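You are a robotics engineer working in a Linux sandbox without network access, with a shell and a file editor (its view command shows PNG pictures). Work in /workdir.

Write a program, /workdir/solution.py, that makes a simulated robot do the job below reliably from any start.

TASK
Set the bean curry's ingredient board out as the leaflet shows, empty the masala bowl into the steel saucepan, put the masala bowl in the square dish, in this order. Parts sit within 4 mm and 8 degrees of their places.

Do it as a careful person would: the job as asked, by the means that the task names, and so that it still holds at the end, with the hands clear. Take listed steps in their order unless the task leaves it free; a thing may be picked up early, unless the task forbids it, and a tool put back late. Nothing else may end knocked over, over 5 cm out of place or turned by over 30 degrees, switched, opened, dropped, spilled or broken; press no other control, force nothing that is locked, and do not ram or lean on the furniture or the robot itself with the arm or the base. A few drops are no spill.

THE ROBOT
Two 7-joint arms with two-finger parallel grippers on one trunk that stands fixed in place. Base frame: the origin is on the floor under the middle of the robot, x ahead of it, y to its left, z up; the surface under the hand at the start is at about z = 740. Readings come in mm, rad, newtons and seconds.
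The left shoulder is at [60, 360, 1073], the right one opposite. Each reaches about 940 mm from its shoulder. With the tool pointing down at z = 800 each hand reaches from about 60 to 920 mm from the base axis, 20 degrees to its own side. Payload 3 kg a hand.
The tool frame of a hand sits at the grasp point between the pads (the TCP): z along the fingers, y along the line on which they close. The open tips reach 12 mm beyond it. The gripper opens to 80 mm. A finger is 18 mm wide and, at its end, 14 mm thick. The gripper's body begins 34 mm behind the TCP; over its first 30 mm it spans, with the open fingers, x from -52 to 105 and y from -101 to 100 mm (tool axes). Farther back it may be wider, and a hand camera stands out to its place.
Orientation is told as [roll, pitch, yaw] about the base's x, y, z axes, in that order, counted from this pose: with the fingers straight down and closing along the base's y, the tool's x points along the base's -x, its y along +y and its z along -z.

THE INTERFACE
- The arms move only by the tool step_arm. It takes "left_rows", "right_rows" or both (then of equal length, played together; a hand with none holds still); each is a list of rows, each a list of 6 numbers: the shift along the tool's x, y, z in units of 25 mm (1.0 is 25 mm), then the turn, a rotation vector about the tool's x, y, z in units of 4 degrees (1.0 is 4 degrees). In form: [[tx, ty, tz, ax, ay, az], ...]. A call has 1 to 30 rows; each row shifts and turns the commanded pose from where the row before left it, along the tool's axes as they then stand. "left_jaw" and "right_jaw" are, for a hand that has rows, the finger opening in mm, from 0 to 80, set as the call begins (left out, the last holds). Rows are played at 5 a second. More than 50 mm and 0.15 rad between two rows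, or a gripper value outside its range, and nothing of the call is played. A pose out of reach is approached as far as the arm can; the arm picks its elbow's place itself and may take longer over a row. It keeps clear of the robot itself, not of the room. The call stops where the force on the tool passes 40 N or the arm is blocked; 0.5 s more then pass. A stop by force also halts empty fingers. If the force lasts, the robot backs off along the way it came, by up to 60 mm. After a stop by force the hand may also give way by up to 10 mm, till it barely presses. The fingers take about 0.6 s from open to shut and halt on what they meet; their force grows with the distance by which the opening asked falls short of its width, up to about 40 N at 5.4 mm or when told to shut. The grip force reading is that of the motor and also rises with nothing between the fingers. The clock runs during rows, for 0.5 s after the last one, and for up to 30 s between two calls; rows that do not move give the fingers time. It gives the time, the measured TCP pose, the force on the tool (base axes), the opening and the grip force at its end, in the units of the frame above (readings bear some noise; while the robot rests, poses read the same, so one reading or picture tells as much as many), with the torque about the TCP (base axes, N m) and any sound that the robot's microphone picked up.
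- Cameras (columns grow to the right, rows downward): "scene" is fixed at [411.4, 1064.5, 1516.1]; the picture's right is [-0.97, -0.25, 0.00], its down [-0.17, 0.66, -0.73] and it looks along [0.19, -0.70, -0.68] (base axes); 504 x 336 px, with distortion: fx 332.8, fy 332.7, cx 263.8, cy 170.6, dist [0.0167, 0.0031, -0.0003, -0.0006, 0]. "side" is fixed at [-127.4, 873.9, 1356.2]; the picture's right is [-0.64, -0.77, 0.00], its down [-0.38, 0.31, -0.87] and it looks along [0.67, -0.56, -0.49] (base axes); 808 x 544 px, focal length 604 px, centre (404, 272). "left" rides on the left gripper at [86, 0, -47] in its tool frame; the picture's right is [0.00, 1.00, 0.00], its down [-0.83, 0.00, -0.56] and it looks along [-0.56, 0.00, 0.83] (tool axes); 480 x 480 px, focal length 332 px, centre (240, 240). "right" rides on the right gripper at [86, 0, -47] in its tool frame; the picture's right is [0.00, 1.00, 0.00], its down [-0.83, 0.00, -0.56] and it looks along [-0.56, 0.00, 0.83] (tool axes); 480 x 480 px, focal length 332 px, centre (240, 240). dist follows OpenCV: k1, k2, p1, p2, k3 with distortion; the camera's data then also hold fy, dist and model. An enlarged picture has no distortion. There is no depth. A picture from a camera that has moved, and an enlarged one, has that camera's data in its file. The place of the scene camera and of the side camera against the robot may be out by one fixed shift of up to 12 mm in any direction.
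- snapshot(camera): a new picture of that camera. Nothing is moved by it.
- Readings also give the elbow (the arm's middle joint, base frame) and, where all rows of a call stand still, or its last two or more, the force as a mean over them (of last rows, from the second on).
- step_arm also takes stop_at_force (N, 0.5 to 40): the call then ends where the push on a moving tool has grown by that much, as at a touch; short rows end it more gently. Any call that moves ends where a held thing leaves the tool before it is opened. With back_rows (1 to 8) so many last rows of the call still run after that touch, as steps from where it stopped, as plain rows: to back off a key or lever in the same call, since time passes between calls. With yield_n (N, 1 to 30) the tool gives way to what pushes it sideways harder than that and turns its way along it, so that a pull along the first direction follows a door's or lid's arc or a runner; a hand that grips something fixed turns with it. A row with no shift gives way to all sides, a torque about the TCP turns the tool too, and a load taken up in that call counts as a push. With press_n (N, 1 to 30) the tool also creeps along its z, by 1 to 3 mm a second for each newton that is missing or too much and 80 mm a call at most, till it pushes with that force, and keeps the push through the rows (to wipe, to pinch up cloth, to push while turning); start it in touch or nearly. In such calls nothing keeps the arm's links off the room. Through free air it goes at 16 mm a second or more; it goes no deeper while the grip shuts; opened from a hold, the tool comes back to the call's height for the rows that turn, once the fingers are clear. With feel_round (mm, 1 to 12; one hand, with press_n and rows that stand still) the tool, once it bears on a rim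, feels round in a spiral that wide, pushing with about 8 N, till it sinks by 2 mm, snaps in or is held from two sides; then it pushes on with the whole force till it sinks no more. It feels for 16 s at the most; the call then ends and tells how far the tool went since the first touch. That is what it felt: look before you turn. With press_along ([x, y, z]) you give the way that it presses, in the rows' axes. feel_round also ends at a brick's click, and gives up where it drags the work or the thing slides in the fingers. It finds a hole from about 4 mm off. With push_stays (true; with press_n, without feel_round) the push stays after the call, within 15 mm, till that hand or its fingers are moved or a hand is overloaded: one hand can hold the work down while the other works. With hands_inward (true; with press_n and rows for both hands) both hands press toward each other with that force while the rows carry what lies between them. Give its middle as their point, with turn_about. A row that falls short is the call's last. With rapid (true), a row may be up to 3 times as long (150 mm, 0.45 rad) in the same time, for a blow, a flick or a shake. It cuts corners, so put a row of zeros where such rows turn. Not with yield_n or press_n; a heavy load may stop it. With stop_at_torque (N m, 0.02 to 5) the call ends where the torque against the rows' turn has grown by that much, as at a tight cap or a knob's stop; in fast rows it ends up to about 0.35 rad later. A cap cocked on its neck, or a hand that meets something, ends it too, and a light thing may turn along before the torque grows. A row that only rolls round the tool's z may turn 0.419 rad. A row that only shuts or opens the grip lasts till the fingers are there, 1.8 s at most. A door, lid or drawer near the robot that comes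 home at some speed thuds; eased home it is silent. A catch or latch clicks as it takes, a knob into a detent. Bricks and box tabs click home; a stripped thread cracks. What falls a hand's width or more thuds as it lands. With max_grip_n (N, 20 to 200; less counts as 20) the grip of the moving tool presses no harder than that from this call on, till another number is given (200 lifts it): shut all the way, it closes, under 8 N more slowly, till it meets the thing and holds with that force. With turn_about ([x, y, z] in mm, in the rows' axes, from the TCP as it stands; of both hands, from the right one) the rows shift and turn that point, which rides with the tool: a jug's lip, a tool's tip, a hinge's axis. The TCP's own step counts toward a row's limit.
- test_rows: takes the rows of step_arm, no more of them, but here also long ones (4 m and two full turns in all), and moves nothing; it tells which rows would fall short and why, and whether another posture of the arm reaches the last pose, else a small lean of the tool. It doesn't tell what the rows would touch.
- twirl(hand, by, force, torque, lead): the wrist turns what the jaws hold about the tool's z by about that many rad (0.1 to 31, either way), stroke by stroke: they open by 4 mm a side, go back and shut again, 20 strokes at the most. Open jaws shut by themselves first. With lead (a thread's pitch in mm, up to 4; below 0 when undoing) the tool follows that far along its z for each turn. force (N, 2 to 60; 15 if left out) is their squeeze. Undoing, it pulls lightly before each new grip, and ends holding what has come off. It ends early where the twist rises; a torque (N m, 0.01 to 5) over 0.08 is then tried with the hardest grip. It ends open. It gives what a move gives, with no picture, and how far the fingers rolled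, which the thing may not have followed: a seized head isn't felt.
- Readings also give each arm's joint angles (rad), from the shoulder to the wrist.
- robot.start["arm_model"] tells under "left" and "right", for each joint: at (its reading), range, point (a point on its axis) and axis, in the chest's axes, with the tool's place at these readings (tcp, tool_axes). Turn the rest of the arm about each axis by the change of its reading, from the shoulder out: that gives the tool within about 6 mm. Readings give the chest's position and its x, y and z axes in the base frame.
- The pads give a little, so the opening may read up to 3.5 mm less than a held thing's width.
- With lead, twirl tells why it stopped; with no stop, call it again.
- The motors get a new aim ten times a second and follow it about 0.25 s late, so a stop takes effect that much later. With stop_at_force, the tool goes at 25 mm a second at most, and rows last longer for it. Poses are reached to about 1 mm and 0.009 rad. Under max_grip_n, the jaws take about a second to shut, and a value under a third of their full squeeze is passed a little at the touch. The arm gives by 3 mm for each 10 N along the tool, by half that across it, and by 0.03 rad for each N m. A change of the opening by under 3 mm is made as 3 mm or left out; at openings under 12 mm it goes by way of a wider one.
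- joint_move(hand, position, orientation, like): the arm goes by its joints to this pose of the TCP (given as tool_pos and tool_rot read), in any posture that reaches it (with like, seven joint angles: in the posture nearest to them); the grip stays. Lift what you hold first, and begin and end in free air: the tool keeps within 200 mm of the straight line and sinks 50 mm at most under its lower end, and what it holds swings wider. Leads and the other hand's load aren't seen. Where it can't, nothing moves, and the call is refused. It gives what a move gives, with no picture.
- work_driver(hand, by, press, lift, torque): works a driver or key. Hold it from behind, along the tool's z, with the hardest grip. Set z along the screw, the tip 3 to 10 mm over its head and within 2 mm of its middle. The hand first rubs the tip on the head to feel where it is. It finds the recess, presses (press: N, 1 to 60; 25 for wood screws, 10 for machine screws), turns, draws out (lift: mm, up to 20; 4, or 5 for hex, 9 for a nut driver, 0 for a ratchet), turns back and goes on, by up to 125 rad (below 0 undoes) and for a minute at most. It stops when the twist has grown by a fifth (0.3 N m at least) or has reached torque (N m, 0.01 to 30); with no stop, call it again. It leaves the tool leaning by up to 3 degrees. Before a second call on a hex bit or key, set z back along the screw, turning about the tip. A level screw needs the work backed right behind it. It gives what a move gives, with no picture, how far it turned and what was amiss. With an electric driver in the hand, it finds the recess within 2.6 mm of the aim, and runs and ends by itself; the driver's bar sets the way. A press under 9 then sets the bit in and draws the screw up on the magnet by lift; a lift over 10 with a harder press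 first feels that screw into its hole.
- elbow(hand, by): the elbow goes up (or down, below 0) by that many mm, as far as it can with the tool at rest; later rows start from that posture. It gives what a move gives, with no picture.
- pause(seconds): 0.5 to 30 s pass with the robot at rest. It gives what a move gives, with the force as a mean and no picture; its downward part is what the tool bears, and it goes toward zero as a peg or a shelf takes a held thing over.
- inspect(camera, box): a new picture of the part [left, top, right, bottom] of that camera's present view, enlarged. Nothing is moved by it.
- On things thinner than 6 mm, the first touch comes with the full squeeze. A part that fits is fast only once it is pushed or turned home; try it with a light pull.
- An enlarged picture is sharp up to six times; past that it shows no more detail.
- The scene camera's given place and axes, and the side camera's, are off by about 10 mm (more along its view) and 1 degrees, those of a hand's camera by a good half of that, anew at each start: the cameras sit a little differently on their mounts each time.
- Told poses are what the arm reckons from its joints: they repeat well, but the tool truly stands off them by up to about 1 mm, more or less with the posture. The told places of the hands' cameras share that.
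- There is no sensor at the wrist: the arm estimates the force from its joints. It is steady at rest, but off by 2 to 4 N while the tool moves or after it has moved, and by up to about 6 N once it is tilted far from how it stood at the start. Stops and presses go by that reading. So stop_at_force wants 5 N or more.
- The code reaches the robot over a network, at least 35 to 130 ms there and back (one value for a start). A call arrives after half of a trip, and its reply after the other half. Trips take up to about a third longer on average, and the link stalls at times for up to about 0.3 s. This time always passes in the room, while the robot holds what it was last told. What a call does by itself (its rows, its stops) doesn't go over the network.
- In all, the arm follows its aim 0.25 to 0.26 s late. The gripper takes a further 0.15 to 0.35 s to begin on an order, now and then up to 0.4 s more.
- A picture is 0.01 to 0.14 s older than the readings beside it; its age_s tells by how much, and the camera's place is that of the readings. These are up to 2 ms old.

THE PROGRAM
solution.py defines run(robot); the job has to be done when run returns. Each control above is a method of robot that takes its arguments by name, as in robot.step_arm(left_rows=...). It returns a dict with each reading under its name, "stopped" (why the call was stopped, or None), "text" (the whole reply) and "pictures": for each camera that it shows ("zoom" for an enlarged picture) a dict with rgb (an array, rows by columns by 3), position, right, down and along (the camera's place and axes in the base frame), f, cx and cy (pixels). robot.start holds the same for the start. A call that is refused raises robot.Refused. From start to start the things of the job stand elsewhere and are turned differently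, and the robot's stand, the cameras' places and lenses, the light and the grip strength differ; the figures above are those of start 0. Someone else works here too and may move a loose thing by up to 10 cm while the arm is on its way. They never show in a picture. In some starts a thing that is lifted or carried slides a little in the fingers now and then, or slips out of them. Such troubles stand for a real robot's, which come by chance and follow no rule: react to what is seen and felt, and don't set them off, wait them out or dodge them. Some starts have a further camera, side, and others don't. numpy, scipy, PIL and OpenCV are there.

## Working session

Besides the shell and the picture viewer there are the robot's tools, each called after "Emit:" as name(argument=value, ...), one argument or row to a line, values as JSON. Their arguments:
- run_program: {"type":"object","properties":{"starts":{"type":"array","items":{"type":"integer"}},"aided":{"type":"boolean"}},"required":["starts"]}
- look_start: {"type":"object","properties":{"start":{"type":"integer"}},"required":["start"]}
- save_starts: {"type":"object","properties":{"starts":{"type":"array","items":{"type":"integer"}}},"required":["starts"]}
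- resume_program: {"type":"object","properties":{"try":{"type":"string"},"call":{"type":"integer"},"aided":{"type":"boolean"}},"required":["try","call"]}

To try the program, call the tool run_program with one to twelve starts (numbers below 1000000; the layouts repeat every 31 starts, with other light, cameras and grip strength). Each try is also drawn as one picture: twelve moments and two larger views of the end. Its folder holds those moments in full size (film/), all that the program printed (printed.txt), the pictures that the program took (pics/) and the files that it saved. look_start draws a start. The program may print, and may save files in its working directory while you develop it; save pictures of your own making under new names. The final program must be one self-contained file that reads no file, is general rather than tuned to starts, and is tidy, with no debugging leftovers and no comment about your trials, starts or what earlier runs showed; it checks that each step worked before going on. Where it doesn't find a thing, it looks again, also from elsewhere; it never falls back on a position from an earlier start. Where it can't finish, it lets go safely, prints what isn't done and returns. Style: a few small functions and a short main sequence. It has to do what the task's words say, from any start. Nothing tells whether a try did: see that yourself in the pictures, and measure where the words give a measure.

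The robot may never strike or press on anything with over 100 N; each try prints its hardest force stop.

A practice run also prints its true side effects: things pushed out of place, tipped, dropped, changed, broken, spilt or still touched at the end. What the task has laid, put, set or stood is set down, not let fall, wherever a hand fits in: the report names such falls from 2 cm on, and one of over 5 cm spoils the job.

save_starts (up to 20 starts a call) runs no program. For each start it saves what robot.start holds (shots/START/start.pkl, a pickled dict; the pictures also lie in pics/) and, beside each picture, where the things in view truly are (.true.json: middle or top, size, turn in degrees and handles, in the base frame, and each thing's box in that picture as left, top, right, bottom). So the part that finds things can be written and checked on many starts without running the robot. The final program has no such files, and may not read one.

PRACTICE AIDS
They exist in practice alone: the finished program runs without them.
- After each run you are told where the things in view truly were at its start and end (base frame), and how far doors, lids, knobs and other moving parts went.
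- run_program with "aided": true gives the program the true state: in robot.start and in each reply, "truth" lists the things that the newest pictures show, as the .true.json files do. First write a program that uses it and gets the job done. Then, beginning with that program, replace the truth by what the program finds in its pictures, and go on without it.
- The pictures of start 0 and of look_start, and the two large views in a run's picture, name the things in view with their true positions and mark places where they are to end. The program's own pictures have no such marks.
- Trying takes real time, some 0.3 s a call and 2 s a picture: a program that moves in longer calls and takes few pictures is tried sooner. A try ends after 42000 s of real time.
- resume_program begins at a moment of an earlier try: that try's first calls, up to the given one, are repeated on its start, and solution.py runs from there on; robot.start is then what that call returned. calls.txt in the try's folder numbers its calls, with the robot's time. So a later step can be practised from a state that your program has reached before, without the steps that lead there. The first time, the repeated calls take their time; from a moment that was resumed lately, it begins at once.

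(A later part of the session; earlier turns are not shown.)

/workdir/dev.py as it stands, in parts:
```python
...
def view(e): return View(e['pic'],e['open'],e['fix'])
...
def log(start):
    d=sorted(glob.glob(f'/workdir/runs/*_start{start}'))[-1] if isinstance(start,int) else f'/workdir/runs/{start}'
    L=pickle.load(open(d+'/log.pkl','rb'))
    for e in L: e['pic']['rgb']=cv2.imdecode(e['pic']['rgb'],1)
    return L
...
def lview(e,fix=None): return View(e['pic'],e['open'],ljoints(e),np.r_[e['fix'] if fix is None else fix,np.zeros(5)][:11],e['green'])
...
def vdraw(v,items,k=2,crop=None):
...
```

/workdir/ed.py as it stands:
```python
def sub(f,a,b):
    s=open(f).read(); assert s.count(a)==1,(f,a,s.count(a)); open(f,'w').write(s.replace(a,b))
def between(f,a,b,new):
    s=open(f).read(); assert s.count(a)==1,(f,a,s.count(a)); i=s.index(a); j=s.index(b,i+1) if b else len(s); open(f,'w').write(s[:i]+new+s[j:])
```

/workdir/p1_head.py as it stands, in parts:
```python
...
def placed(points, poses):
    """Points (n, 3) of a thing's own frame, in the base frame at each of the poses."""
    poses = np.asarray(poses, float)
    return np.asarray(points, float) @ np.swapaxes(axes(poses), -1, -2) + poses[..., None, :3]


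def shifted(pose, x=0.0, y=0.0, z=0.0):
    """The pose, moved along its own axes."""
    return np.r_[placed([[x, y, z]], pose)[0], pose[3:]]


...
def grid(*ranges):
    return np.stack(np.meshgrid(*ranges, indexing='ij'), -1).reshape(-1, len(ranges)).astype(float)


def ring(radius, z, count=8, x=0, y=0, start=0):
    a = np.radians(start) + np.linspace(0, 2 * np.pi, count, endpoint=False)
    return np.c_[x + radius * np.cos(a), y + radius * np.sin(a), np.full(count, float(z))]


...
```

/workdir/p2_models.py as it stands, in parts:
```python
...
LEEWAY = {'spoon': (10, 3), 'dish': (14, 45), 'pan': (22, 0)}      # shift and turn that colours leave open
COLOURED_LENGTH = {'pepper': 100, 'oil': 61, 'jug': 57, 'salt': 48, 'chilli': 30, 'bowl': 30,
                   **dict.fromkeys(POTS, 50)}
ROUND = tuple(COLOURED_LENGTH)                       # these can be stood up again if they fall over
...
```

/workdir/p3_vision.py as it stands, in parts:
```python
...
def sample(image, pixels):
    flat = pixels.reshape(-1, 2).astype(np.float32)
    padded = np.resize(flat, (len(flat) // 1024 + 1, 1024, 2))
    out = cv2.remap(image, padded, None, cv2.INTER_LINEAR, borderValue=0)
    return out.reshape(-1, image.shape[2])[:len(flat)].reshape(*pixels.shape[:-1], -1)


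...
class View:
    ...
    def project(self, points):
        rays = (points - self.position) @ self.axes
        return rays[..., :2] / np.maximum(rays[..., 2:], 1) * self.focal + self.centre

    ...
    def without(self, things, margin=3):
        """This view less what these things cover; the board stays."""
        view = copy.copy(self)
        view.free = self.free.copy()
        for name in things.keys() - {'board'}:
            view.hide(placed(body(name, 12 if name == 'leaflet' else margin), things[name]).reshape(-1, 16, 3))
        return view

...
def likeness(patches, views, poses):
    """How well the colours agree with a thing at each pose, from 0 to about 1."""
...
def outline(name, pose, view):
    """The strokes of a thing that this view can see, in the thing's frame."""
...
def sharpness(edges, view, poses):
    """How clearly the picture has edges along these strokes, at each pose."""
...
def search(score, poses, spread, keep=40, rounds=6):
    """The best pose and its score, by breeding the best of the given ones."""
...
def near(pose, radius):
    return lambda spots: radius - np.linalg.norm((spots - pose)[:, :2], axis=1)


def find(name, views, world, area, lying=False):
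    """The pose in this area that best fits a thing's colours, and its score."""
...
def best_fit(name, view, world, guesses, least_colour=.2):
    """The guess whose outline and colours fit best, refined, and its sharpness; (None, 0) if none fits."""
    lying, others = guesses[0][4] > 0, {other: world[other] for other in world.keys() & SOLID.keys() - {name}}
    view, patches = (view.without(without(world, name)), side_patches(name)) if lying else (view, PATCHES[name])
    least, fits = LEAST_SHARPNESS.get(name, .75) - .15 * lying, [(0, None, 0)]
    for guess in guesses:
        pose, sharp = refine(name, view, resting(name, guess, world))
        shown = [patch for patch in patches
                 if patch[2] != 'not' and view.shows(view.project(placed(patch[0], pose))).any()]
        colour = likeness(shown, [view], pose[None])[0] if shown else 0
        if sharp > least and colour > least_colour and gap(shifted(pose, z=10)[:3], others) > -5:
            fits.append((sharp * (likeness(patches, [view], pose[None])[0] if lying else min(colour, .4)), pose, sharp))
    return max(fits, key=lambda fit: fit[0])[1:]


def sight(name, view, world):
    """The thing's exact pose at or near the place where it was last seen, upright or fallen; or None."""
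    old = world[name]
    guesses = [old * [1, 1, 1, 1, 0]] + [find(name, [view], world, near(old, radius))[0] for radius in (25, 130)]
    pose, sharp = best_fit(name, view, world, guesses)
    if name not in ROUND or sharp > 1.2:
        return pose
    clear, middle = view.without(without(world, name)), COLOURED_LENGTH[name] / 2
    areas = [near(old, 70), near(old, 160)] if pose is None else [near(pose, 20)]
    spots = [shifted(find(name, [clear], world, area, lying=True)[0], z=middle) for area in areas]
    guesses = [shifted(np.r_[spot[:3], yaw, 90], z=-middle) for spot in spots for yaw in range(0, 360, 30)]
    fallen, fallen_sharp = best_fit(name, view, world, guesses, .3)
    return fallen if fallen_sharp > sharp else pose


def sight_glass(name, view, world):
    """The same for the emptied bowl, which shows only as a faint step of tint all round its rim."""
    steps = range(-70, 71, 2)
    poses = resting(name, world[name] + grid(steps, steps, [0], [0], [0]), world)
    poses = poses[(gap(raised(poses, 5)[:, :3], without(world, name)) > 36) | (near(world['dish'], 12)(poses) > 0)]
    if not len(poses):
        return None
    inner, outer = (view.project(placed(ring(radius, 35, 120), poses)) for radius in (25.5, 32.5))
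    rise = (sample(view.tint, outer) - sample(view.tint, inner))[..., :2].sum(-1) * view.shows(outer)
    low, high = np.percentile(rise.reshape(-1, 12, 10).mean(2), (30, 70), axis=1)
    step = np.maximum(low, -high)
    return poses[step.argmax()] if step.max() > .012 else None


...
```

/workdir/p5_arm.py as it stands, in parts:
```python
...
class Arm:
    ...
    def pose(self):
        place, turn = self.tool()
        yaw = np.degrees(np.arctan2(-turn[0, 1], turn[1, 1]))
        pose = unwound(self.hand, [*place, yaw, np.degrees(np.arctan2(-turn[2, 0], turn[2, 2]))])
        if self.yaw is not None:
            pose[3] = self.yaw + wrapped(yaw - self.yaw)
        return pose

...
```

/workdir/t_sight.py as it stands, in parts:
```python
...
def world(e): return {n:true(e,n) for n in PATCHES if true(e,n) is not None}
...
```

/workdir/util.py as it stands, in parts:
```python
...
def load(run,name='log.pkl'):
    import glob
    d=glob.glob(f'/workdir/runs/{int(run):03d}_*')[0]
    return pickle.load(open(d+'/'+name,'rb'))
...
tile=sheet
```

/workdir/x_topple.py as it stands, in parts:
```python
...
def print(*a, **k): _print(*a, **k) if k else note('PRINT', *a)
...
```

View /workdir/v/a.png

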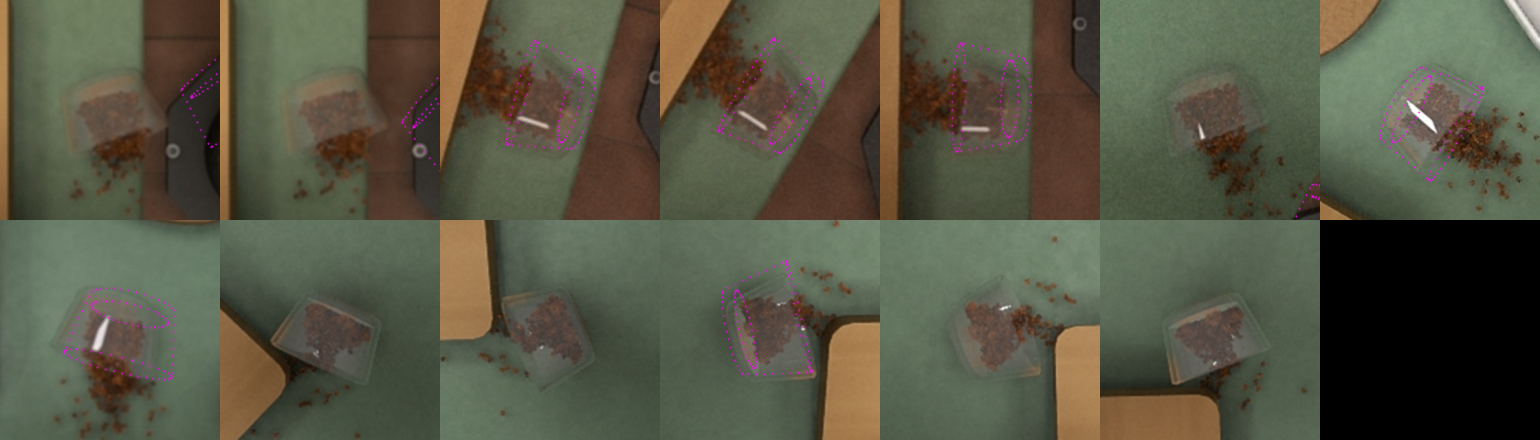

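```bash
cd /workdir && python3 - <<'E'
from ed import *
between('p3_vision.py', "def refine(", "def find_large", '''def glassiness(view, poses):
    """How well a bluish patch with masala before it fits the bowl on its side, whose edges hardly show."""
    back = np.vstack([ring(20 + z / 6, z, 12)[3:10] for z in (3, 10, 18, 26, 33)])
    around = np.vstack([grid([0], [-32, 32], range(0, 34, 11)), grid([-10, 10], [-20, -7, 7, 20], [-9])])
    parts = ((back, 0, 12), (around, 0, -12), (grid([27], [-10, 0, 10], [36, 42]), -.2, -.8))
    return sum(weight * np.clip(sample(view.tint, view.project(placed(points, poses)))[..., 1], least, .08).mean(1)
               for points, least, weight in parts)


def refine(name, view, pose):
    """Fit the thing's outline near the pose; also gives how sharp it is."""
    def score(poses):
        return glassiness(view, poses) if name == 'bowl' and pose[4] else sharpness(edges, view, poses)

    reach, swing = (11, 16) if pose[4] else LEEWAY.get(name, (7, 0))
    edges, steps = outline(name, pose, view), np.arange(-reach, reach + .1, 1.25)
    poses = pose + grid(steps, steps, [0], np.unique(np.linspace(-swing, swing, 11)), [0])
    return search(score, poses, np.array([.8, .8, 0, swing / 9, 0]), 12, 5)


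''')
E
cat > t1.py <<'E'
from dev import *
import time,re
C=pickle.load(open('bowl_cases.pkl','rb')); ims=[]; out=[]
for v,W,T in C:
    p=sight('bowl',v,W); out.append('-' if p is None else f"{'L' if p[4] else 'U'}{np.linalg.norm((shifted(p,z=17)[:3]-T)[:2]):.0f}@{p[3]%360:.0f}/{refine('bowl',v,p)[1]:.2f}")
    ims.append(cv2.resize(vdraw(v,[('bowl',p,(255,0,255))],2,T),(220,220),interpolation=cv2.INTER_AREA))
print(*out); tile(ims,7,'a')
for d in sorted(glob.glob('runs/025_*')+glob.glob('runs/026_*')+glob.glob('runs/033_*')):
    run=d[5:]; L=log(run); out=[]
    for l in open(f'runs/{run}/notes.txt'):
        m=re.match(r'\S+ sight (\d+) bowl (\[|None)',l)
        if m and L[int(m[1])]['truth'].get('bowl',np.zeros(5))[4]<20:
            e=L[int(m[1])]; v=lview(e); p=sight('bowl',v,e['world']); out.append('-' if p is None else f"{'L' if p[4] else 'U'}{refine('bowl',v,p)[1]:.2f}")
    print(run[-3:],*out,end=' | ')
E
python3 t1.py
```

```text
L5@102/0.57 L4@100/0.59 L4@2/0.68 L2@191/0.54 L6@10/0.70 L1@318/0.58 L2@341/0.59 L6@334/0.50 L3@98/0.56 L7@205/0.48 L4@107/0.63 L7@206/0.43 L7@117/0.60
136 U0.87 U0.59 | 137 U0.71 U1.09 | 138 U0.84 U0.62 | 139 U0.93 U0.68 | 140 U0.76 U0.65 | 141 U0.93 U0.83 | 142 U0.83 L0.71 | 143 U0.63 L0.91 | 144 U0.83 U0.62 | 145 U0.65 U0.65 U0.60 U0.60 | 146 U0.88 U0.63 | 147 U0.85 U0.49 | 148 U0.81 U0.62 | 149 U0.88 U0.71 | 150 U0.91 U0.70 | 151 U0.75 U0.57 | 152 U0.77 U0.64 U0.70 L0.66 U0.65 U0.75 | 153 U1.01 U0.70 | 154 U0.76 U0.76 | 155 | 156 U1.11 U0.69 | 157 U0.81 U0.79 | 158 U0.69 L0.60 | 160 U0.93 U0.66 | t96 U0.77 U0.57 U0.88 L0.61 U0.92 U0.43 U0.91 U0.45 | t97 U0.79 U0.74 | t98 U0.78 U0.57 U0.69 U0.58 | t99 U0.74 U0.58 U0.91 U0.47 | 
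```

View /workdir/v/a.png

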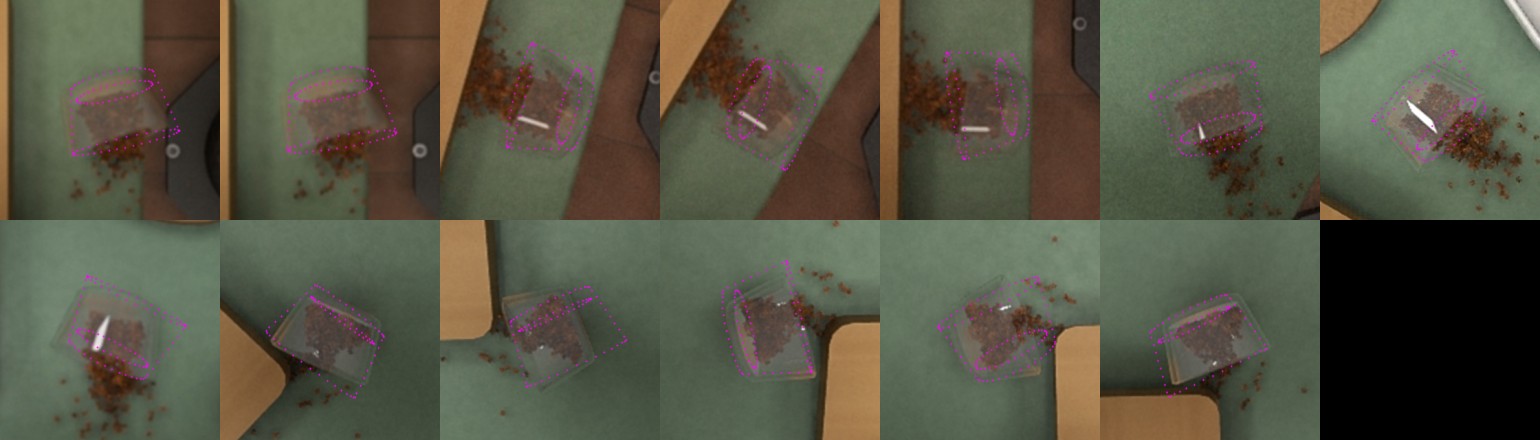

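```bash
cd /workdir && python3 - <<'E'
from ed import *
between('p3_vision.py', "def sight(name", "def sight_glass", '''def sight_upright(name, view, world):
    """The exact pose of a thing that stands at or near the place where it was last seen, and its sharpness."""
    old = world[name]
    guesses = [old * [1, 1, 1, 1, 0]] + [find(name, [view], world, near(old, radius))[0] for radius in (25, 130)]
    return best_fit(name, view, world, guesses)


def sight_fallen(name, view, world, areas):
    """The same for a thing that lies on its side in one of these areas."""
    clear, middle = view.without(without(world, name)), COLOURED_LENGTH[name] / 2
    spots = [shifted(find(name, [clear], world, area, lying=True)[0], z=middle) for area in areas]
    guesses = [shifted(np.r_[spot[:3], yaw, 90], z=-middle) for spot in spots for yaw in range(0, 360, 30)]
    return best_fit(name, view, world, guesses, .3)


def sight(name, view, world):
    """The thing's exact pose, upright or fallen; or None."""
    pose, sharp = sight_upright(name, view, world)
    if name not in ROUND or sharp > 1.2:
        return pose
    areas = [near(world[name], 70), near(world[name], 160)] if pose is None else [near(pose, 20)]
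    fallen, fallen_sharp = sight_fallen(name, view, world, areas)
    return fallen if fallen_sharp > sharp else pose


''')
sub('p3_vision.py', "fits.append((sharp * (likeness(patches, [view], pose[None])[0] if lying else min(colour, .4)), pose, sharp))",
 "fits.append((sharp ** EXPO * (likeness(patches, [view], pose[None])[0] if lying else min(colour, .4)), pose, sharp))")
E
cat > t1.py <<'E'
from dev import *
import dev,time,re
C=pickle.load(open('bowl_cases.pkl','rb'))
for dev.EXPO in (3,8):
  out=[]
  for v,W,T in C:
    p=sight('bowl',v,W); out.append('-' if p is None else f"{'L' if p[4] else 'U'}{np.linalg.norm((shifted(p,z=17)[:3]-T)[:2]):.0f}@{p[3]%360:.0f}/{refine('bowl',v,p)[1]:.2f}")
  print(*out)
print('upright on fallen',[round(float(sight_upright('bowl',v,W)[1]),2) for v,W,T in C])
dev.EXPO=1
for d in sorted(glob.glob('runs/025_*')+glob.glob('runs/026_*')+glob.glob('runs/033_*')):
    run=d[5:]; L=log(run); out=[]
    for l in open(f'runs/{run}/notes.txt'):
        m=re.match(r'\S+ sight (\d+) bowl (\[|None)',l)
        if m and L[int(m[1])]['truth'].get('bowl',np.zeros(5))[4]<20 and L[int(m[1])]['tag']=='look_at':
            e=L[int(m[1])]; v=lview(e); p,s=sight_upright('bowl',v,e['world']); out.append(f"{s:.2f}/{sight_fallen('bowl',v,e['world'],[near(p,20)])[1]:.2f}")
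    print(*out,end=' ')
E
python3 t1.py
```

```text
L5@102/0.57 L4@100/0.59 L4@2/0.68 L5@8/0.67 L6@10/0.70 L1@318/0.58 L2@341/0.59 L4@191/0.59 L5@113/0.56 L5@108/0.54 L4@107/0.63 L2@128/0.51 L7@117/0.60
L5@102/0.57 L4@100/0.59 L4@2/0.68 L6@1/0.67 L6@3/0.70 L4@135/0.62 L3@165/0.64 L4@191/0.59 L5@113/0.56 L5@108/0.54 L4@107/0.63 L4@103/0.51 L7@117/0.60
upright on fallen [0.0, 0.0, 0.41, 0.0, 0.0, 0.0, 0.0, 0.0, 0.0, 0.0, 0.0, 0.0, 0.0]
0.87/0.38 0.71/0.00 0.84/0.36 0.93/0.38 0.76/0.40 0.93/0.38 0.83/0.39 0.63/0.36 0.83/0.35 0.65/0.32 0.60/0.40 0.88/0.34 0.85/0.40 0.81/0.37 0.88/0.36 0.91/0.00 0.75/0.38 0.77/0.38 0.70/0.44 0.65/0.47 1.01/0.40 0.76/0.29  1.11/0.44 0.81/0.38 0.69/0.42 0.93/0.47 0.77/0.43 0.88/0.35 0.92/0.45 0.91/0.00 0.79/0.46 0.78/0.36 0.69/0.00 0.74/0.27 0.67/0.46 
```

```bash
cd /workdir && ls && cat build.sh && wc -l p*.py && cat p3_vision.py
```

```text
__pycache__
bowl_cases.pkl
build.sh
data
dev.py
e1.py
ed.py
ev.sh
exp1.py
exp2.py
exp3.py
f_edge.py
fake.py
fix5_left.npy
leaflets.pkl
lib0.py
lib1.py
lie_data.py
m_board.py
m_col.py
m_leaf.py
m_prof.py
mkdata.py
n.sh
o1.txt
o2.txt
p1_head.py
p2_models.py
p2_old.py
p2_v31.py
p3_keep.py
p3_old.py
p3_v31.py
p3_vision.py
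p4_plan.py
p4_v31.py
p5_arm.py
p5_old.py
p6_task.py
p6_v31.py
p9_dev.py
pics
plan0.py
runs
shots
sol_v31.txt
solution.py
start0
t1.py
t_bowl.py
t_cal.py
t_cal2.py
t_cal3.py
t_cal4.py
t_cal5.py
t_edge.py
t_face.py
t_face2.py
t_find.py
t_fine.py
t_hover.py
t_lie.py
t_lie2.py
t_lie3.py
t_lie4.py
t_lie5.py
t_more.py
t_plan.py
t_plan2.py
t_plan3.py
t_plan4.py
t_plan5.py
t_sight.py
t_survey.py
t_up.py
t_why.py
t_why2.py
tp.sh
util.py
v
vis0.py
vis1.py
x_flip.py
x_shake.py
x_spoon.py
x_test.py
x_topple.py
#!/bin/bash
# build.sh [dev] [extra file]
cd /workdir; cat p1_head.py p2_models.py p3_vision.py p4_plan.py p5_arm.py p6_task.py > solution.py
if [ "$1" = dev ]; then cat p9_dev.py $2 >> solution.py; fi
python3 -m py_compile solution.py && wc -l solution.py
   107 p1_head.py
   138 p2_models.py
   129 p2_old.py
   133 p2_v31.py
   297 p3_keep.py
   283 p3_old.py
   305 p3_v31.py
   327 p3_vision.py
   277 p4_plan.py
   268 p4_v31.py
   109 p5_arm.py
    98 p5_old.py
   450 p6_task.py
   446 p6_v31.py
    60 p9_dev.py
    94 plan0.py
  3521 total

# ---------------------------------------------------------------- seeing

CAMERA = np.array([-86.0, 0, 47])                                        # in the frame of the hand's pose
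CAMERA_AXES = np.array([[0, .827, .563], [1, 0, 0], [0, .563, -.827]])   # right, down, along as columns
WINDOWS = (7, 4, 2.5, 2)                                                 # how far an edge is sought, in pixels
WIDE_WINDOWS = (20, 12) + WINDOWS

# An arm's flaws: its camera's shift and turn on the mount, and how far its five inner joints stand off their readings.
FLAWLESS = np.zeros(11)

# What a fit of the board may change: the board's shifts and turn, then the flaws.
SIDEWAYS, FLAT, WITH_MOUNT, WITH_JOINTS = [1, 2], [0, 1, 2], [*range(9)], [*range(14)]


def sample(image, pixels):
    flat = pixels.reshape(-1, 2).astype(np.float32)
    padded = np.resize(flat, (len(flat) // 1024 + 1, 1024, 2))
    out = cv2.remap(image, padded, None, cv2.INTER_LINEAR, borderValue=0)
    return out.reshape(-1, image.shape[2])[:len(flat)].reshape(*pixels.shape[:-1], -1)


def deflection(joints, flaws, point):
    """How far a point of the hand truly stands off, and how the hand is turned; joints are (places, axes)."""
    places, ways = joints[:, 1:6]
    angles = np.radians(flaws[6:])
    return angles @ np.cross(ways, point - places), Rotation.from_rotvec(angles @ ways)


class View:
    """A hand camera's picture: its colours against the table's, its slopes and its place."""

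    def __init__(self, picture, opening, joints, flaws, green=None):
        self.focal, self.centre = picture['f'], np.array([picture['cx'], picture['cy']]) - .5
        self.told = np.array(picture['position'], float), Rotation.from_matrix(
            np.c_[picture['right'], picture['down'], picture['along']])
        self.joints = joints
        self.correct(flaws)
        log = np.log(cv2.GaussianBlur(picture['rgb'].astype(np.float32), (0, 0), 1.0) + 12)
        self.slopes = [cv2.Sobel(log, -1, *way) / 8 for way in ((1, 0), (0, 1))]
        tint = log @ np.float32([[1, 0, 1 / 3], [-1, -1, 1 / 3], [0, 1, 1 / 3]])
        if green is None:
            green = np.median(tint[tint[..., 0] < np.percentile(tint[..., 0], 30)], 0)
        table = tint[(abs(tint - green) < [.06, .08, 1]).all(-1)]
        self.green = np.median(table, 0) if len(table) > 5000 else green
        self.free = np.ones((*log.shape[:2], 1), np.float32)
        self.tint = tint - self.green
        for side in (-1, 1):
            finger = [(x, side * (opening / 2 + y), z) for x in (-11, 11)
                      for y, z in ((-1, -13), (15, -13), (-1, 8), (28, 24), (5, 34))]
            self.hide([(finger - CAMERA) @ CAMERA_AXES @ self.axes.T + self.position])

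    def correct(self, flaws):
        """Correct the camera's told place for the arm's flaws."""
        position, turn = self.told
        shift, twist = deflection(self.joints, flaws, position)
        self.position = position + shift + turn.apply(flaws[:3])
        self.axes = (twist * turn * Rotation.from_rotvec(flaws[3:6], degrees=True)).as_matrix()
        return self

    def project(self, points):
        rays = (points - self.position) @ self.axes
        return rays[..., :2] / np.maximum(rays[..., 2:], 1) * self.focal + self.centre

    def trace(self, edges, poses):
        """Pixels of the strokes at these poses, and their normals in the picture."""
        ends = self.project(placed(edges.reshape(-1, 3), poses))
        along = ends[..., 1::2, :] - ends[..., ::2, :]
        along /= np.linalg.norm(along, axis=-1, keepdims=True) + 1e-9
        return ends[..., ::2, :], along[..., ::-1] * [-1, 1]

    def hide(self, parts):
        """Leave out what these convex hulls (parts, points, 3) cover."""
        for points in parts:
            if ((points - self.position) @ self.axes[:, 2]).min() > 10:
                cv2.fillConvexPoly(self.free, cv2.convexHull(np.int32(self.project(points))), 0)

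    def without(self, things, margin=3):
        """This view less what these things cover; the board stays."""
        view = copy.copy(self)
        view.free = self.free.copy()
        for name in things.keys() - {'board'}:
            view.hide(placed(body(name, 12 if name == 'leaflet' else margin), things[name]).reshape(-1, 16, 3))
        return view

    def shows(self, pixels):
        return sample(self.free, pixels)[..., 0] > .99


def likeness(patches, views, poses):
    """How well the colours agree with a thing at each pose, from 0 to about 1."""
    shares, stray = [], 0
    for points, colour, kind in patches:
        spots, hits, count = placed(points, poses), 0, 0
        for view in views:
            pixels = view.project(spots)
            seen = view.shows(pixels)
            if kind == 'wall':
                ray, out = view.position - spots, spots - placed(points * [0, 0, 1], poses)
                seen &= (ray * out).sum(-1) > .3 * np.linalg.norm(ray, axis=-1) * np.linalg.norm(out, axis=-1)
            miss = (((sample(view.tint, pixels) - np.float32(colour)) / np.float32([.13, .18, .42])) ** 2).sum(-1)
            hits, count = hits + (seen / (1 + miss ** 2)).sum(1), count + seen.sum(1)
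        share = (hits + .5 * (kind == 'wall')) / (count + 1)
        if kind == 'not':
            stray = stray + share
        else:
            shares.append(share + .03)
    return np.prod(shares, 0) ** (1 / len(shares)) * (1 - stray)


def outline(name, pose, view):
    """The strokes of a thing that this view can see, in the thing's frame."""
    eye = (view.position - pose[:3]) @ axes(pose)
    away, parts = np.hypot(*eye[:2]) + 1e-6, [EDGES[name]] if name in EDGES else []
    for r0, z0, r1, z1, rim in CONES.get(name, []):
        if rim and eye[2] > z1:
            parts.append(hoop(r1, z1))
        if z1 > z0:
            graze = (r0 + (r1 - r0) / (z1 - z0) * (eye[2] - z0)) / away
            for end, r in [(hoop(r0, z0), r0)] + [(hoop(r1, z1), r1)] * bool(rim and eye[2] <= z1):
                parts.append(end[(end[:, 0, :2] @ eye[:2] > graze * r * away) | (eye[2] < end[0, 0, 2] < 5)])
            for side in (-1, 1) if abs(graze) < .95 else ():
                a = np.arctan2(eye[1], eye[0]) + side * np.arccos(graze)
                parts.append(strokes([(r * np.cos(a), r * np.sin(a), z) for r, z in ((r0, z0), (r1, z1))], 4))
    edges = np.vstack(parts)
    shown = view.shows(view.trace(edges, pose)[0])
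    return edges[shown & (shown.mean() > .3)]


def sharpness(edges, view, poses):
    """How clearly the picture has edges along these strokes, at each pose."""
    if not len(edges):
        return np.zeros(len(poses))
    pixels, normal = view.trace(edges, poses)
    gx, gy = (sample(slope, pixels) for slope in view.slopes)
    nx, ny = normal[..., :1], normal[..., 1:]
    across, along = (np.linalg.norm(g, axis=-1) for g in (gx * nx + gy * ny, gx * ny - gy * nx))
    return np.log1p(np.maximum(across - 1.5 * along, 0) / .04).mean(1)


def search(score, poses, spread, keep=40, rounds=6):
    """The best pose and its score, by breeding the best of the given ones."""
    for i in range(rounds):
        best = poses[np.argsort(-score(poses))[:max(4, keep >> i)]]
        young = np.repeat(best, 30, 0)
        poses = np.vstack([best, young + RNG.normal(size=young.shape) * spread * .6 ** i])
    scores = score(poses)
    return poses[scores.argmax()], scores.max()


def glassiness(view, poses):
    """How well a bluish patch with masala before it fits the bowl on its side, whose edges hardly show."""
    back = np.vstack([ring(20 + z / 6, z, 12)[3:10] for z in (3, 10, 18, 26, 33)])
    around = np.vstack([grid([0], [-32, 32], range(0, 34, 11)), grid([-10, 10], [-20, -7, 7, 20], [-9])])
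    parts = ((back, 0, 12), (around, 0, -12), (grid([27], [-10, 0, 10], [36, 42]), -.2, -.8))
    return sum(weight * np.clip(sample(view.tint, view.project(placed(points, poses)))[..., 1], least, .08).mean(1)
               for points, least, weight in parts)


def refine(name, view, pose):
    """Fit the thing's outline near the pose; also gives how sharp it is."""
    def score(poses):
        return glassiness(view, poses) if name == 'bowl' and pose[4] else sharpness(edges, view, poses)

    reach, swing = (11, 16) if pose[4] else LEEWAY.get(name, (7, 0))
    edges, steps = outline(name, pose, view), np.arange(-reach, reach + .1, 1.25)
    poses = pose + grid(steps, steps, [0], np.unique(np.linspace(-swing, swing, 11)), [0])
    return search(score, poses, np.array([.8, .8, 0, swing / 9, 0]), 12, 5)


def find_large(name, views, poses):
    """The board or the leaflet by its colours, starting from these poses."""
    return search(lambda p: likeness(PATCHES[name], views, p), poses, np.array([10, 13, 0, 6, 0]))[0]


def table_top(views):
    """The table as an area: a function that tells how far inside it each spot lies."""
    spots = grid(range(250, 1150, 15), range(-900, 1000, 15), [TABLE], [0], [0])
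    sides = ConvexHull(spots[likeness([(disc(10, 0), GREEN, 'top')], views, spots) > .8, :2]).equations
    return lambda spots: -(spots[:, :2] @ sides[:, :2].T + sides[:, 2]).max(1)


def near(pose, radius):
    return lambda spots: radius - np.linalg.norm((spots - pose)[:, :2], axis=1)


def find(name, views, world, area, lying=False):
    """The pose in this area that best fits a thing's colours, and its score."""
    patches = side_patches(name) if lying else PATCHES[name]
    mark, offset = ([(disc(10, 25), patches[0][1], 'top')], 25) if lying else MARKS.get(name, (None, 0))
    poses = grid(range(280, 1020, 9), range(-700, 850, 9), [TABLE], [0], [0])
    wood_on_wood = over_board(poses, world['board']) & (name == 'spoon')
    poses = resting(name, poses[(area(poses) > -offset) & ~wood_on_wood], world)
    if not len(poses):
        return world[name], 0.0
    if mark:
        poses = poses[np.argsort(-likeness(mark, views, poses))[:60]]
        poses = (poses[:, None] + grid([0], [0], [0], range(0, 360, 4), [0])).reshape(-1, 5)
        poses[:, :3] = placed([[-offset, 0, 0]], poses)[:, 0]
        poses = resting(name, poses + [0, 0, 0, 0, 90 * lying], world)
    return search(lambda p: likeness(patches, views, p), poses, np.array([4, 4, 0, 3 * bool(mark), 0]))


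def find_all(views, world, known, missed):
    """Find the things that are not known, each clear of those before it and of where it was missed."""
    table, found = table_top(views), {name: world[name] for name in ('leaflet', *known)}
    for name in sorted(SEARCH_ORDER, key=lambda name: name == missed):
        taken = {**found, name: world[name]} if name == missed else found

        def area(spots):
            return np.minimum(table(spots), gap(spots[:, :3], taken)) - 12

        if name not in known:
            fits = [find(name, views, world, area, lying) for lying in {False, name == missed and name in ROUND}]
            found[name] = max(fits, key=lambda fit: fit[1])[0]
    return found


def best_fit(name, view, world, guesses, least_colour=.2):
    """The guess whose outline and colours fit best, refined, and its sharpness; (None, 0) if none fits."""
    lying, others = guesses[0][4] > 0, {other: world[other] for other in world.keys() & SOLID.keys() - {name}}
    view, patches = (view.without(without(world, name)), side_patches(name)) if lying else (view, PATCHES[name])
    least, fits = LEAST_SHARPNESS.get(name, .75) - .15 * lying, [(0, None, 0)]
    for guess in guesses:
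        pose, sharp = refine(name, view, resting(name, guess, world))
        shown = [patch for patch in patches
                 if patch[2] != 'not' and view.shows(view.project(placed(patch[0], pose))).any()]
        colour = likeness(shown, [view], pose[None])[0] if shown else 0
        if sharp > least and colour > least_colour and gap(shifted(pose, z=10)[:3], others) > -5:
            fits.append((sharp ** EXPO * (likeness(patches, [view], pose[None])[0] if lying else min(colour, .4)), pose, sharp))
    return max(fits, key=lambda fit: fit[0])[1:]


def sight_upright(name, view, world):
    """The exact pose of a thing that stands at or near the place where it was last seen, and its sharpness."""
    old = world[name]
    guesses = [old * [1, 1, 1, 1, 0]] + [find(name, [view], world, near(old, radius))[0] for radius in (25, 130)]
    return best_fit(name, view, world, guesses)


def sight_fallen(name, view, world, areas):
    """The same for a thing that lies on its side in one of these areas."""
    clear, middle = view.without(without(world, name)), COLOURED_LENGTH[name] / 2
    spots = [shifted(find(name, [clear], world, area, lying=True)[0], z=middle) for area in areas]
    guesses = [shifted(np.r_[spot[:3], yaw, 90], z=-middle) for spot in spots for yaw in range(0, 360, 30)]
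    return best_fit(name, view, world, guesses, .3)


def sight(name, view, world):
    """The thing's exact pose, upright or fallen; or None."""
    pose, sharp = sight_upright(name, view, world)
    if name not in ROUND or sharp > 1.2:
        return pose
    areas = [near(world[name], 70), near(world[name], 160)] if pose is None else [near(pose, 20)]
    fallen, fallen_sharp = sight_fallen(name, view, world, areas)
    return fallen if fallen_sharp > sharp else pose


def sight_glass(name, view, world):
    """The same for the emptied bowl, which shows only as a faint step of tint all round its rim."""
    steps = range(-70, 71, 2)
    poses = resting(name, world[name] + grid(steps, steps, [0], [0], [0]), world)
    poses = poses[(gap(raised(poses, 5)[:, :3], without(world, name)) > 36) | (near(world['dish'], 12)(poses) > 0)]
    if not len(poses):
        return None
    inner, outer = (view.project(placed(ring(radius, 35, 120), poses)) for radius in (25.5, 32.5))
    rise = (sample(view.tint, outer) - sample(view.tint, inner))[..., :2].sum(-1) * view.shows(outer)
    low, high = np.percentile(rise.reshape(-1, 12, 10).mean(2), (30, 70), axis=1)
    step = np.maximum(low, -high)
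    return poses[step.argmax()] if step.max() > .012 else None


def masala_share(view, hull):
    """How much of the glass bowl with this hull looks red."""
    before = view.free[..., 0].copy()
    view.hide([hull])
    red, blue, bright = view.tint[before > view.free[..., 0]].T
    return ((red - blue > .2) & (bright < .2)).mean()


def rim_light(view, pose):
    """How clearly the spoon's bowl shows the light rim that only its hollow side has."""
    steps = np.arange(-3, 3.1, .5)
    poses = pose + grid(steps, steps, [0], [0], [0])
    rim, inside = (sample(view.tint, view.project(placed(spoon_rim(radius)[:, 0], poses))) for radius in (19.8, 18.3))
    return np.median((rim - inside) @ [.67, -.33, 1], 1).max()


def jug_turn(view, pose):
    """The jug's pose with its handle's direction, and by how much that beats any other direction."""
    poses = np.r_[pose[:3], 0, 0] + grid([0], [0], [0], np.arange(0, 360, .5), [0])
    scores = sharpness(JUG_HANDLE, view, poses) * view.shows(view.project(placed([[38, 0, 66]], poses)))[:, 0]
    best = scores.argmax()
    return poses[best], scores[best] - scores[abs(wrapped(poses[:, 3] - poses[best, 3])) > 20].max()


def fit_board(views, pose, windows, free, flaws=FLAWLESS):
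    """Fit the board's edges; gives its pose, the arm's flaws and the share of the edges that are met."""
    state = np.r_[0.0, 0, 0, flaws]

    def board():
        return shifted(pose, *state[:2]) + [0, 0, 0, state[2], 0]

    def traces():
        return [(view.correct(state[3:]) if max(free) > 2 else view).trace(EDGES['board'], board())
                for view in views]

    def misses(values):
        state[free] = values
        return np.concatenate([((now - mark) * normal).sum(1)[clear]
                               for (now, _), (mark, normal, clear) in zip(traces(), marks)])

    for window in windows:
        marks, shown, steps = [], 0, np.arange(-window, window + .1, .25)
        for view, (pixels, normal) in zip(views, traces()):
            across = pixels[:, None] + steps[:, None] * normal[:, None]
            rise = sum(sample(view.slopes[i], across)[..., 0] * normal[:, i, None] for i in (0, 1))
            peak, seen = rise.argmax(1), view.shows(across).all(1)
            clear = seen & (rise.max(1) > .015) & (peak > 0) & (peak < len(steps) - 1)
            marks.append((pixels + steps[peak, None] * normal, normal, clear))
            shown += seen.sum()
        if sum(mark[2].sum() for mark in marks) < 25:
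            return pose, state[3:], 0.0
        fit = least_squares(misses, state[free], loss='cauchy', f_scale=window / 8, x_scale='jac', max_nfev=15)
        state[free] = fit.x
    return board(), state[3:], (abs(fit.fun) < 1.2).sum() / shown
```

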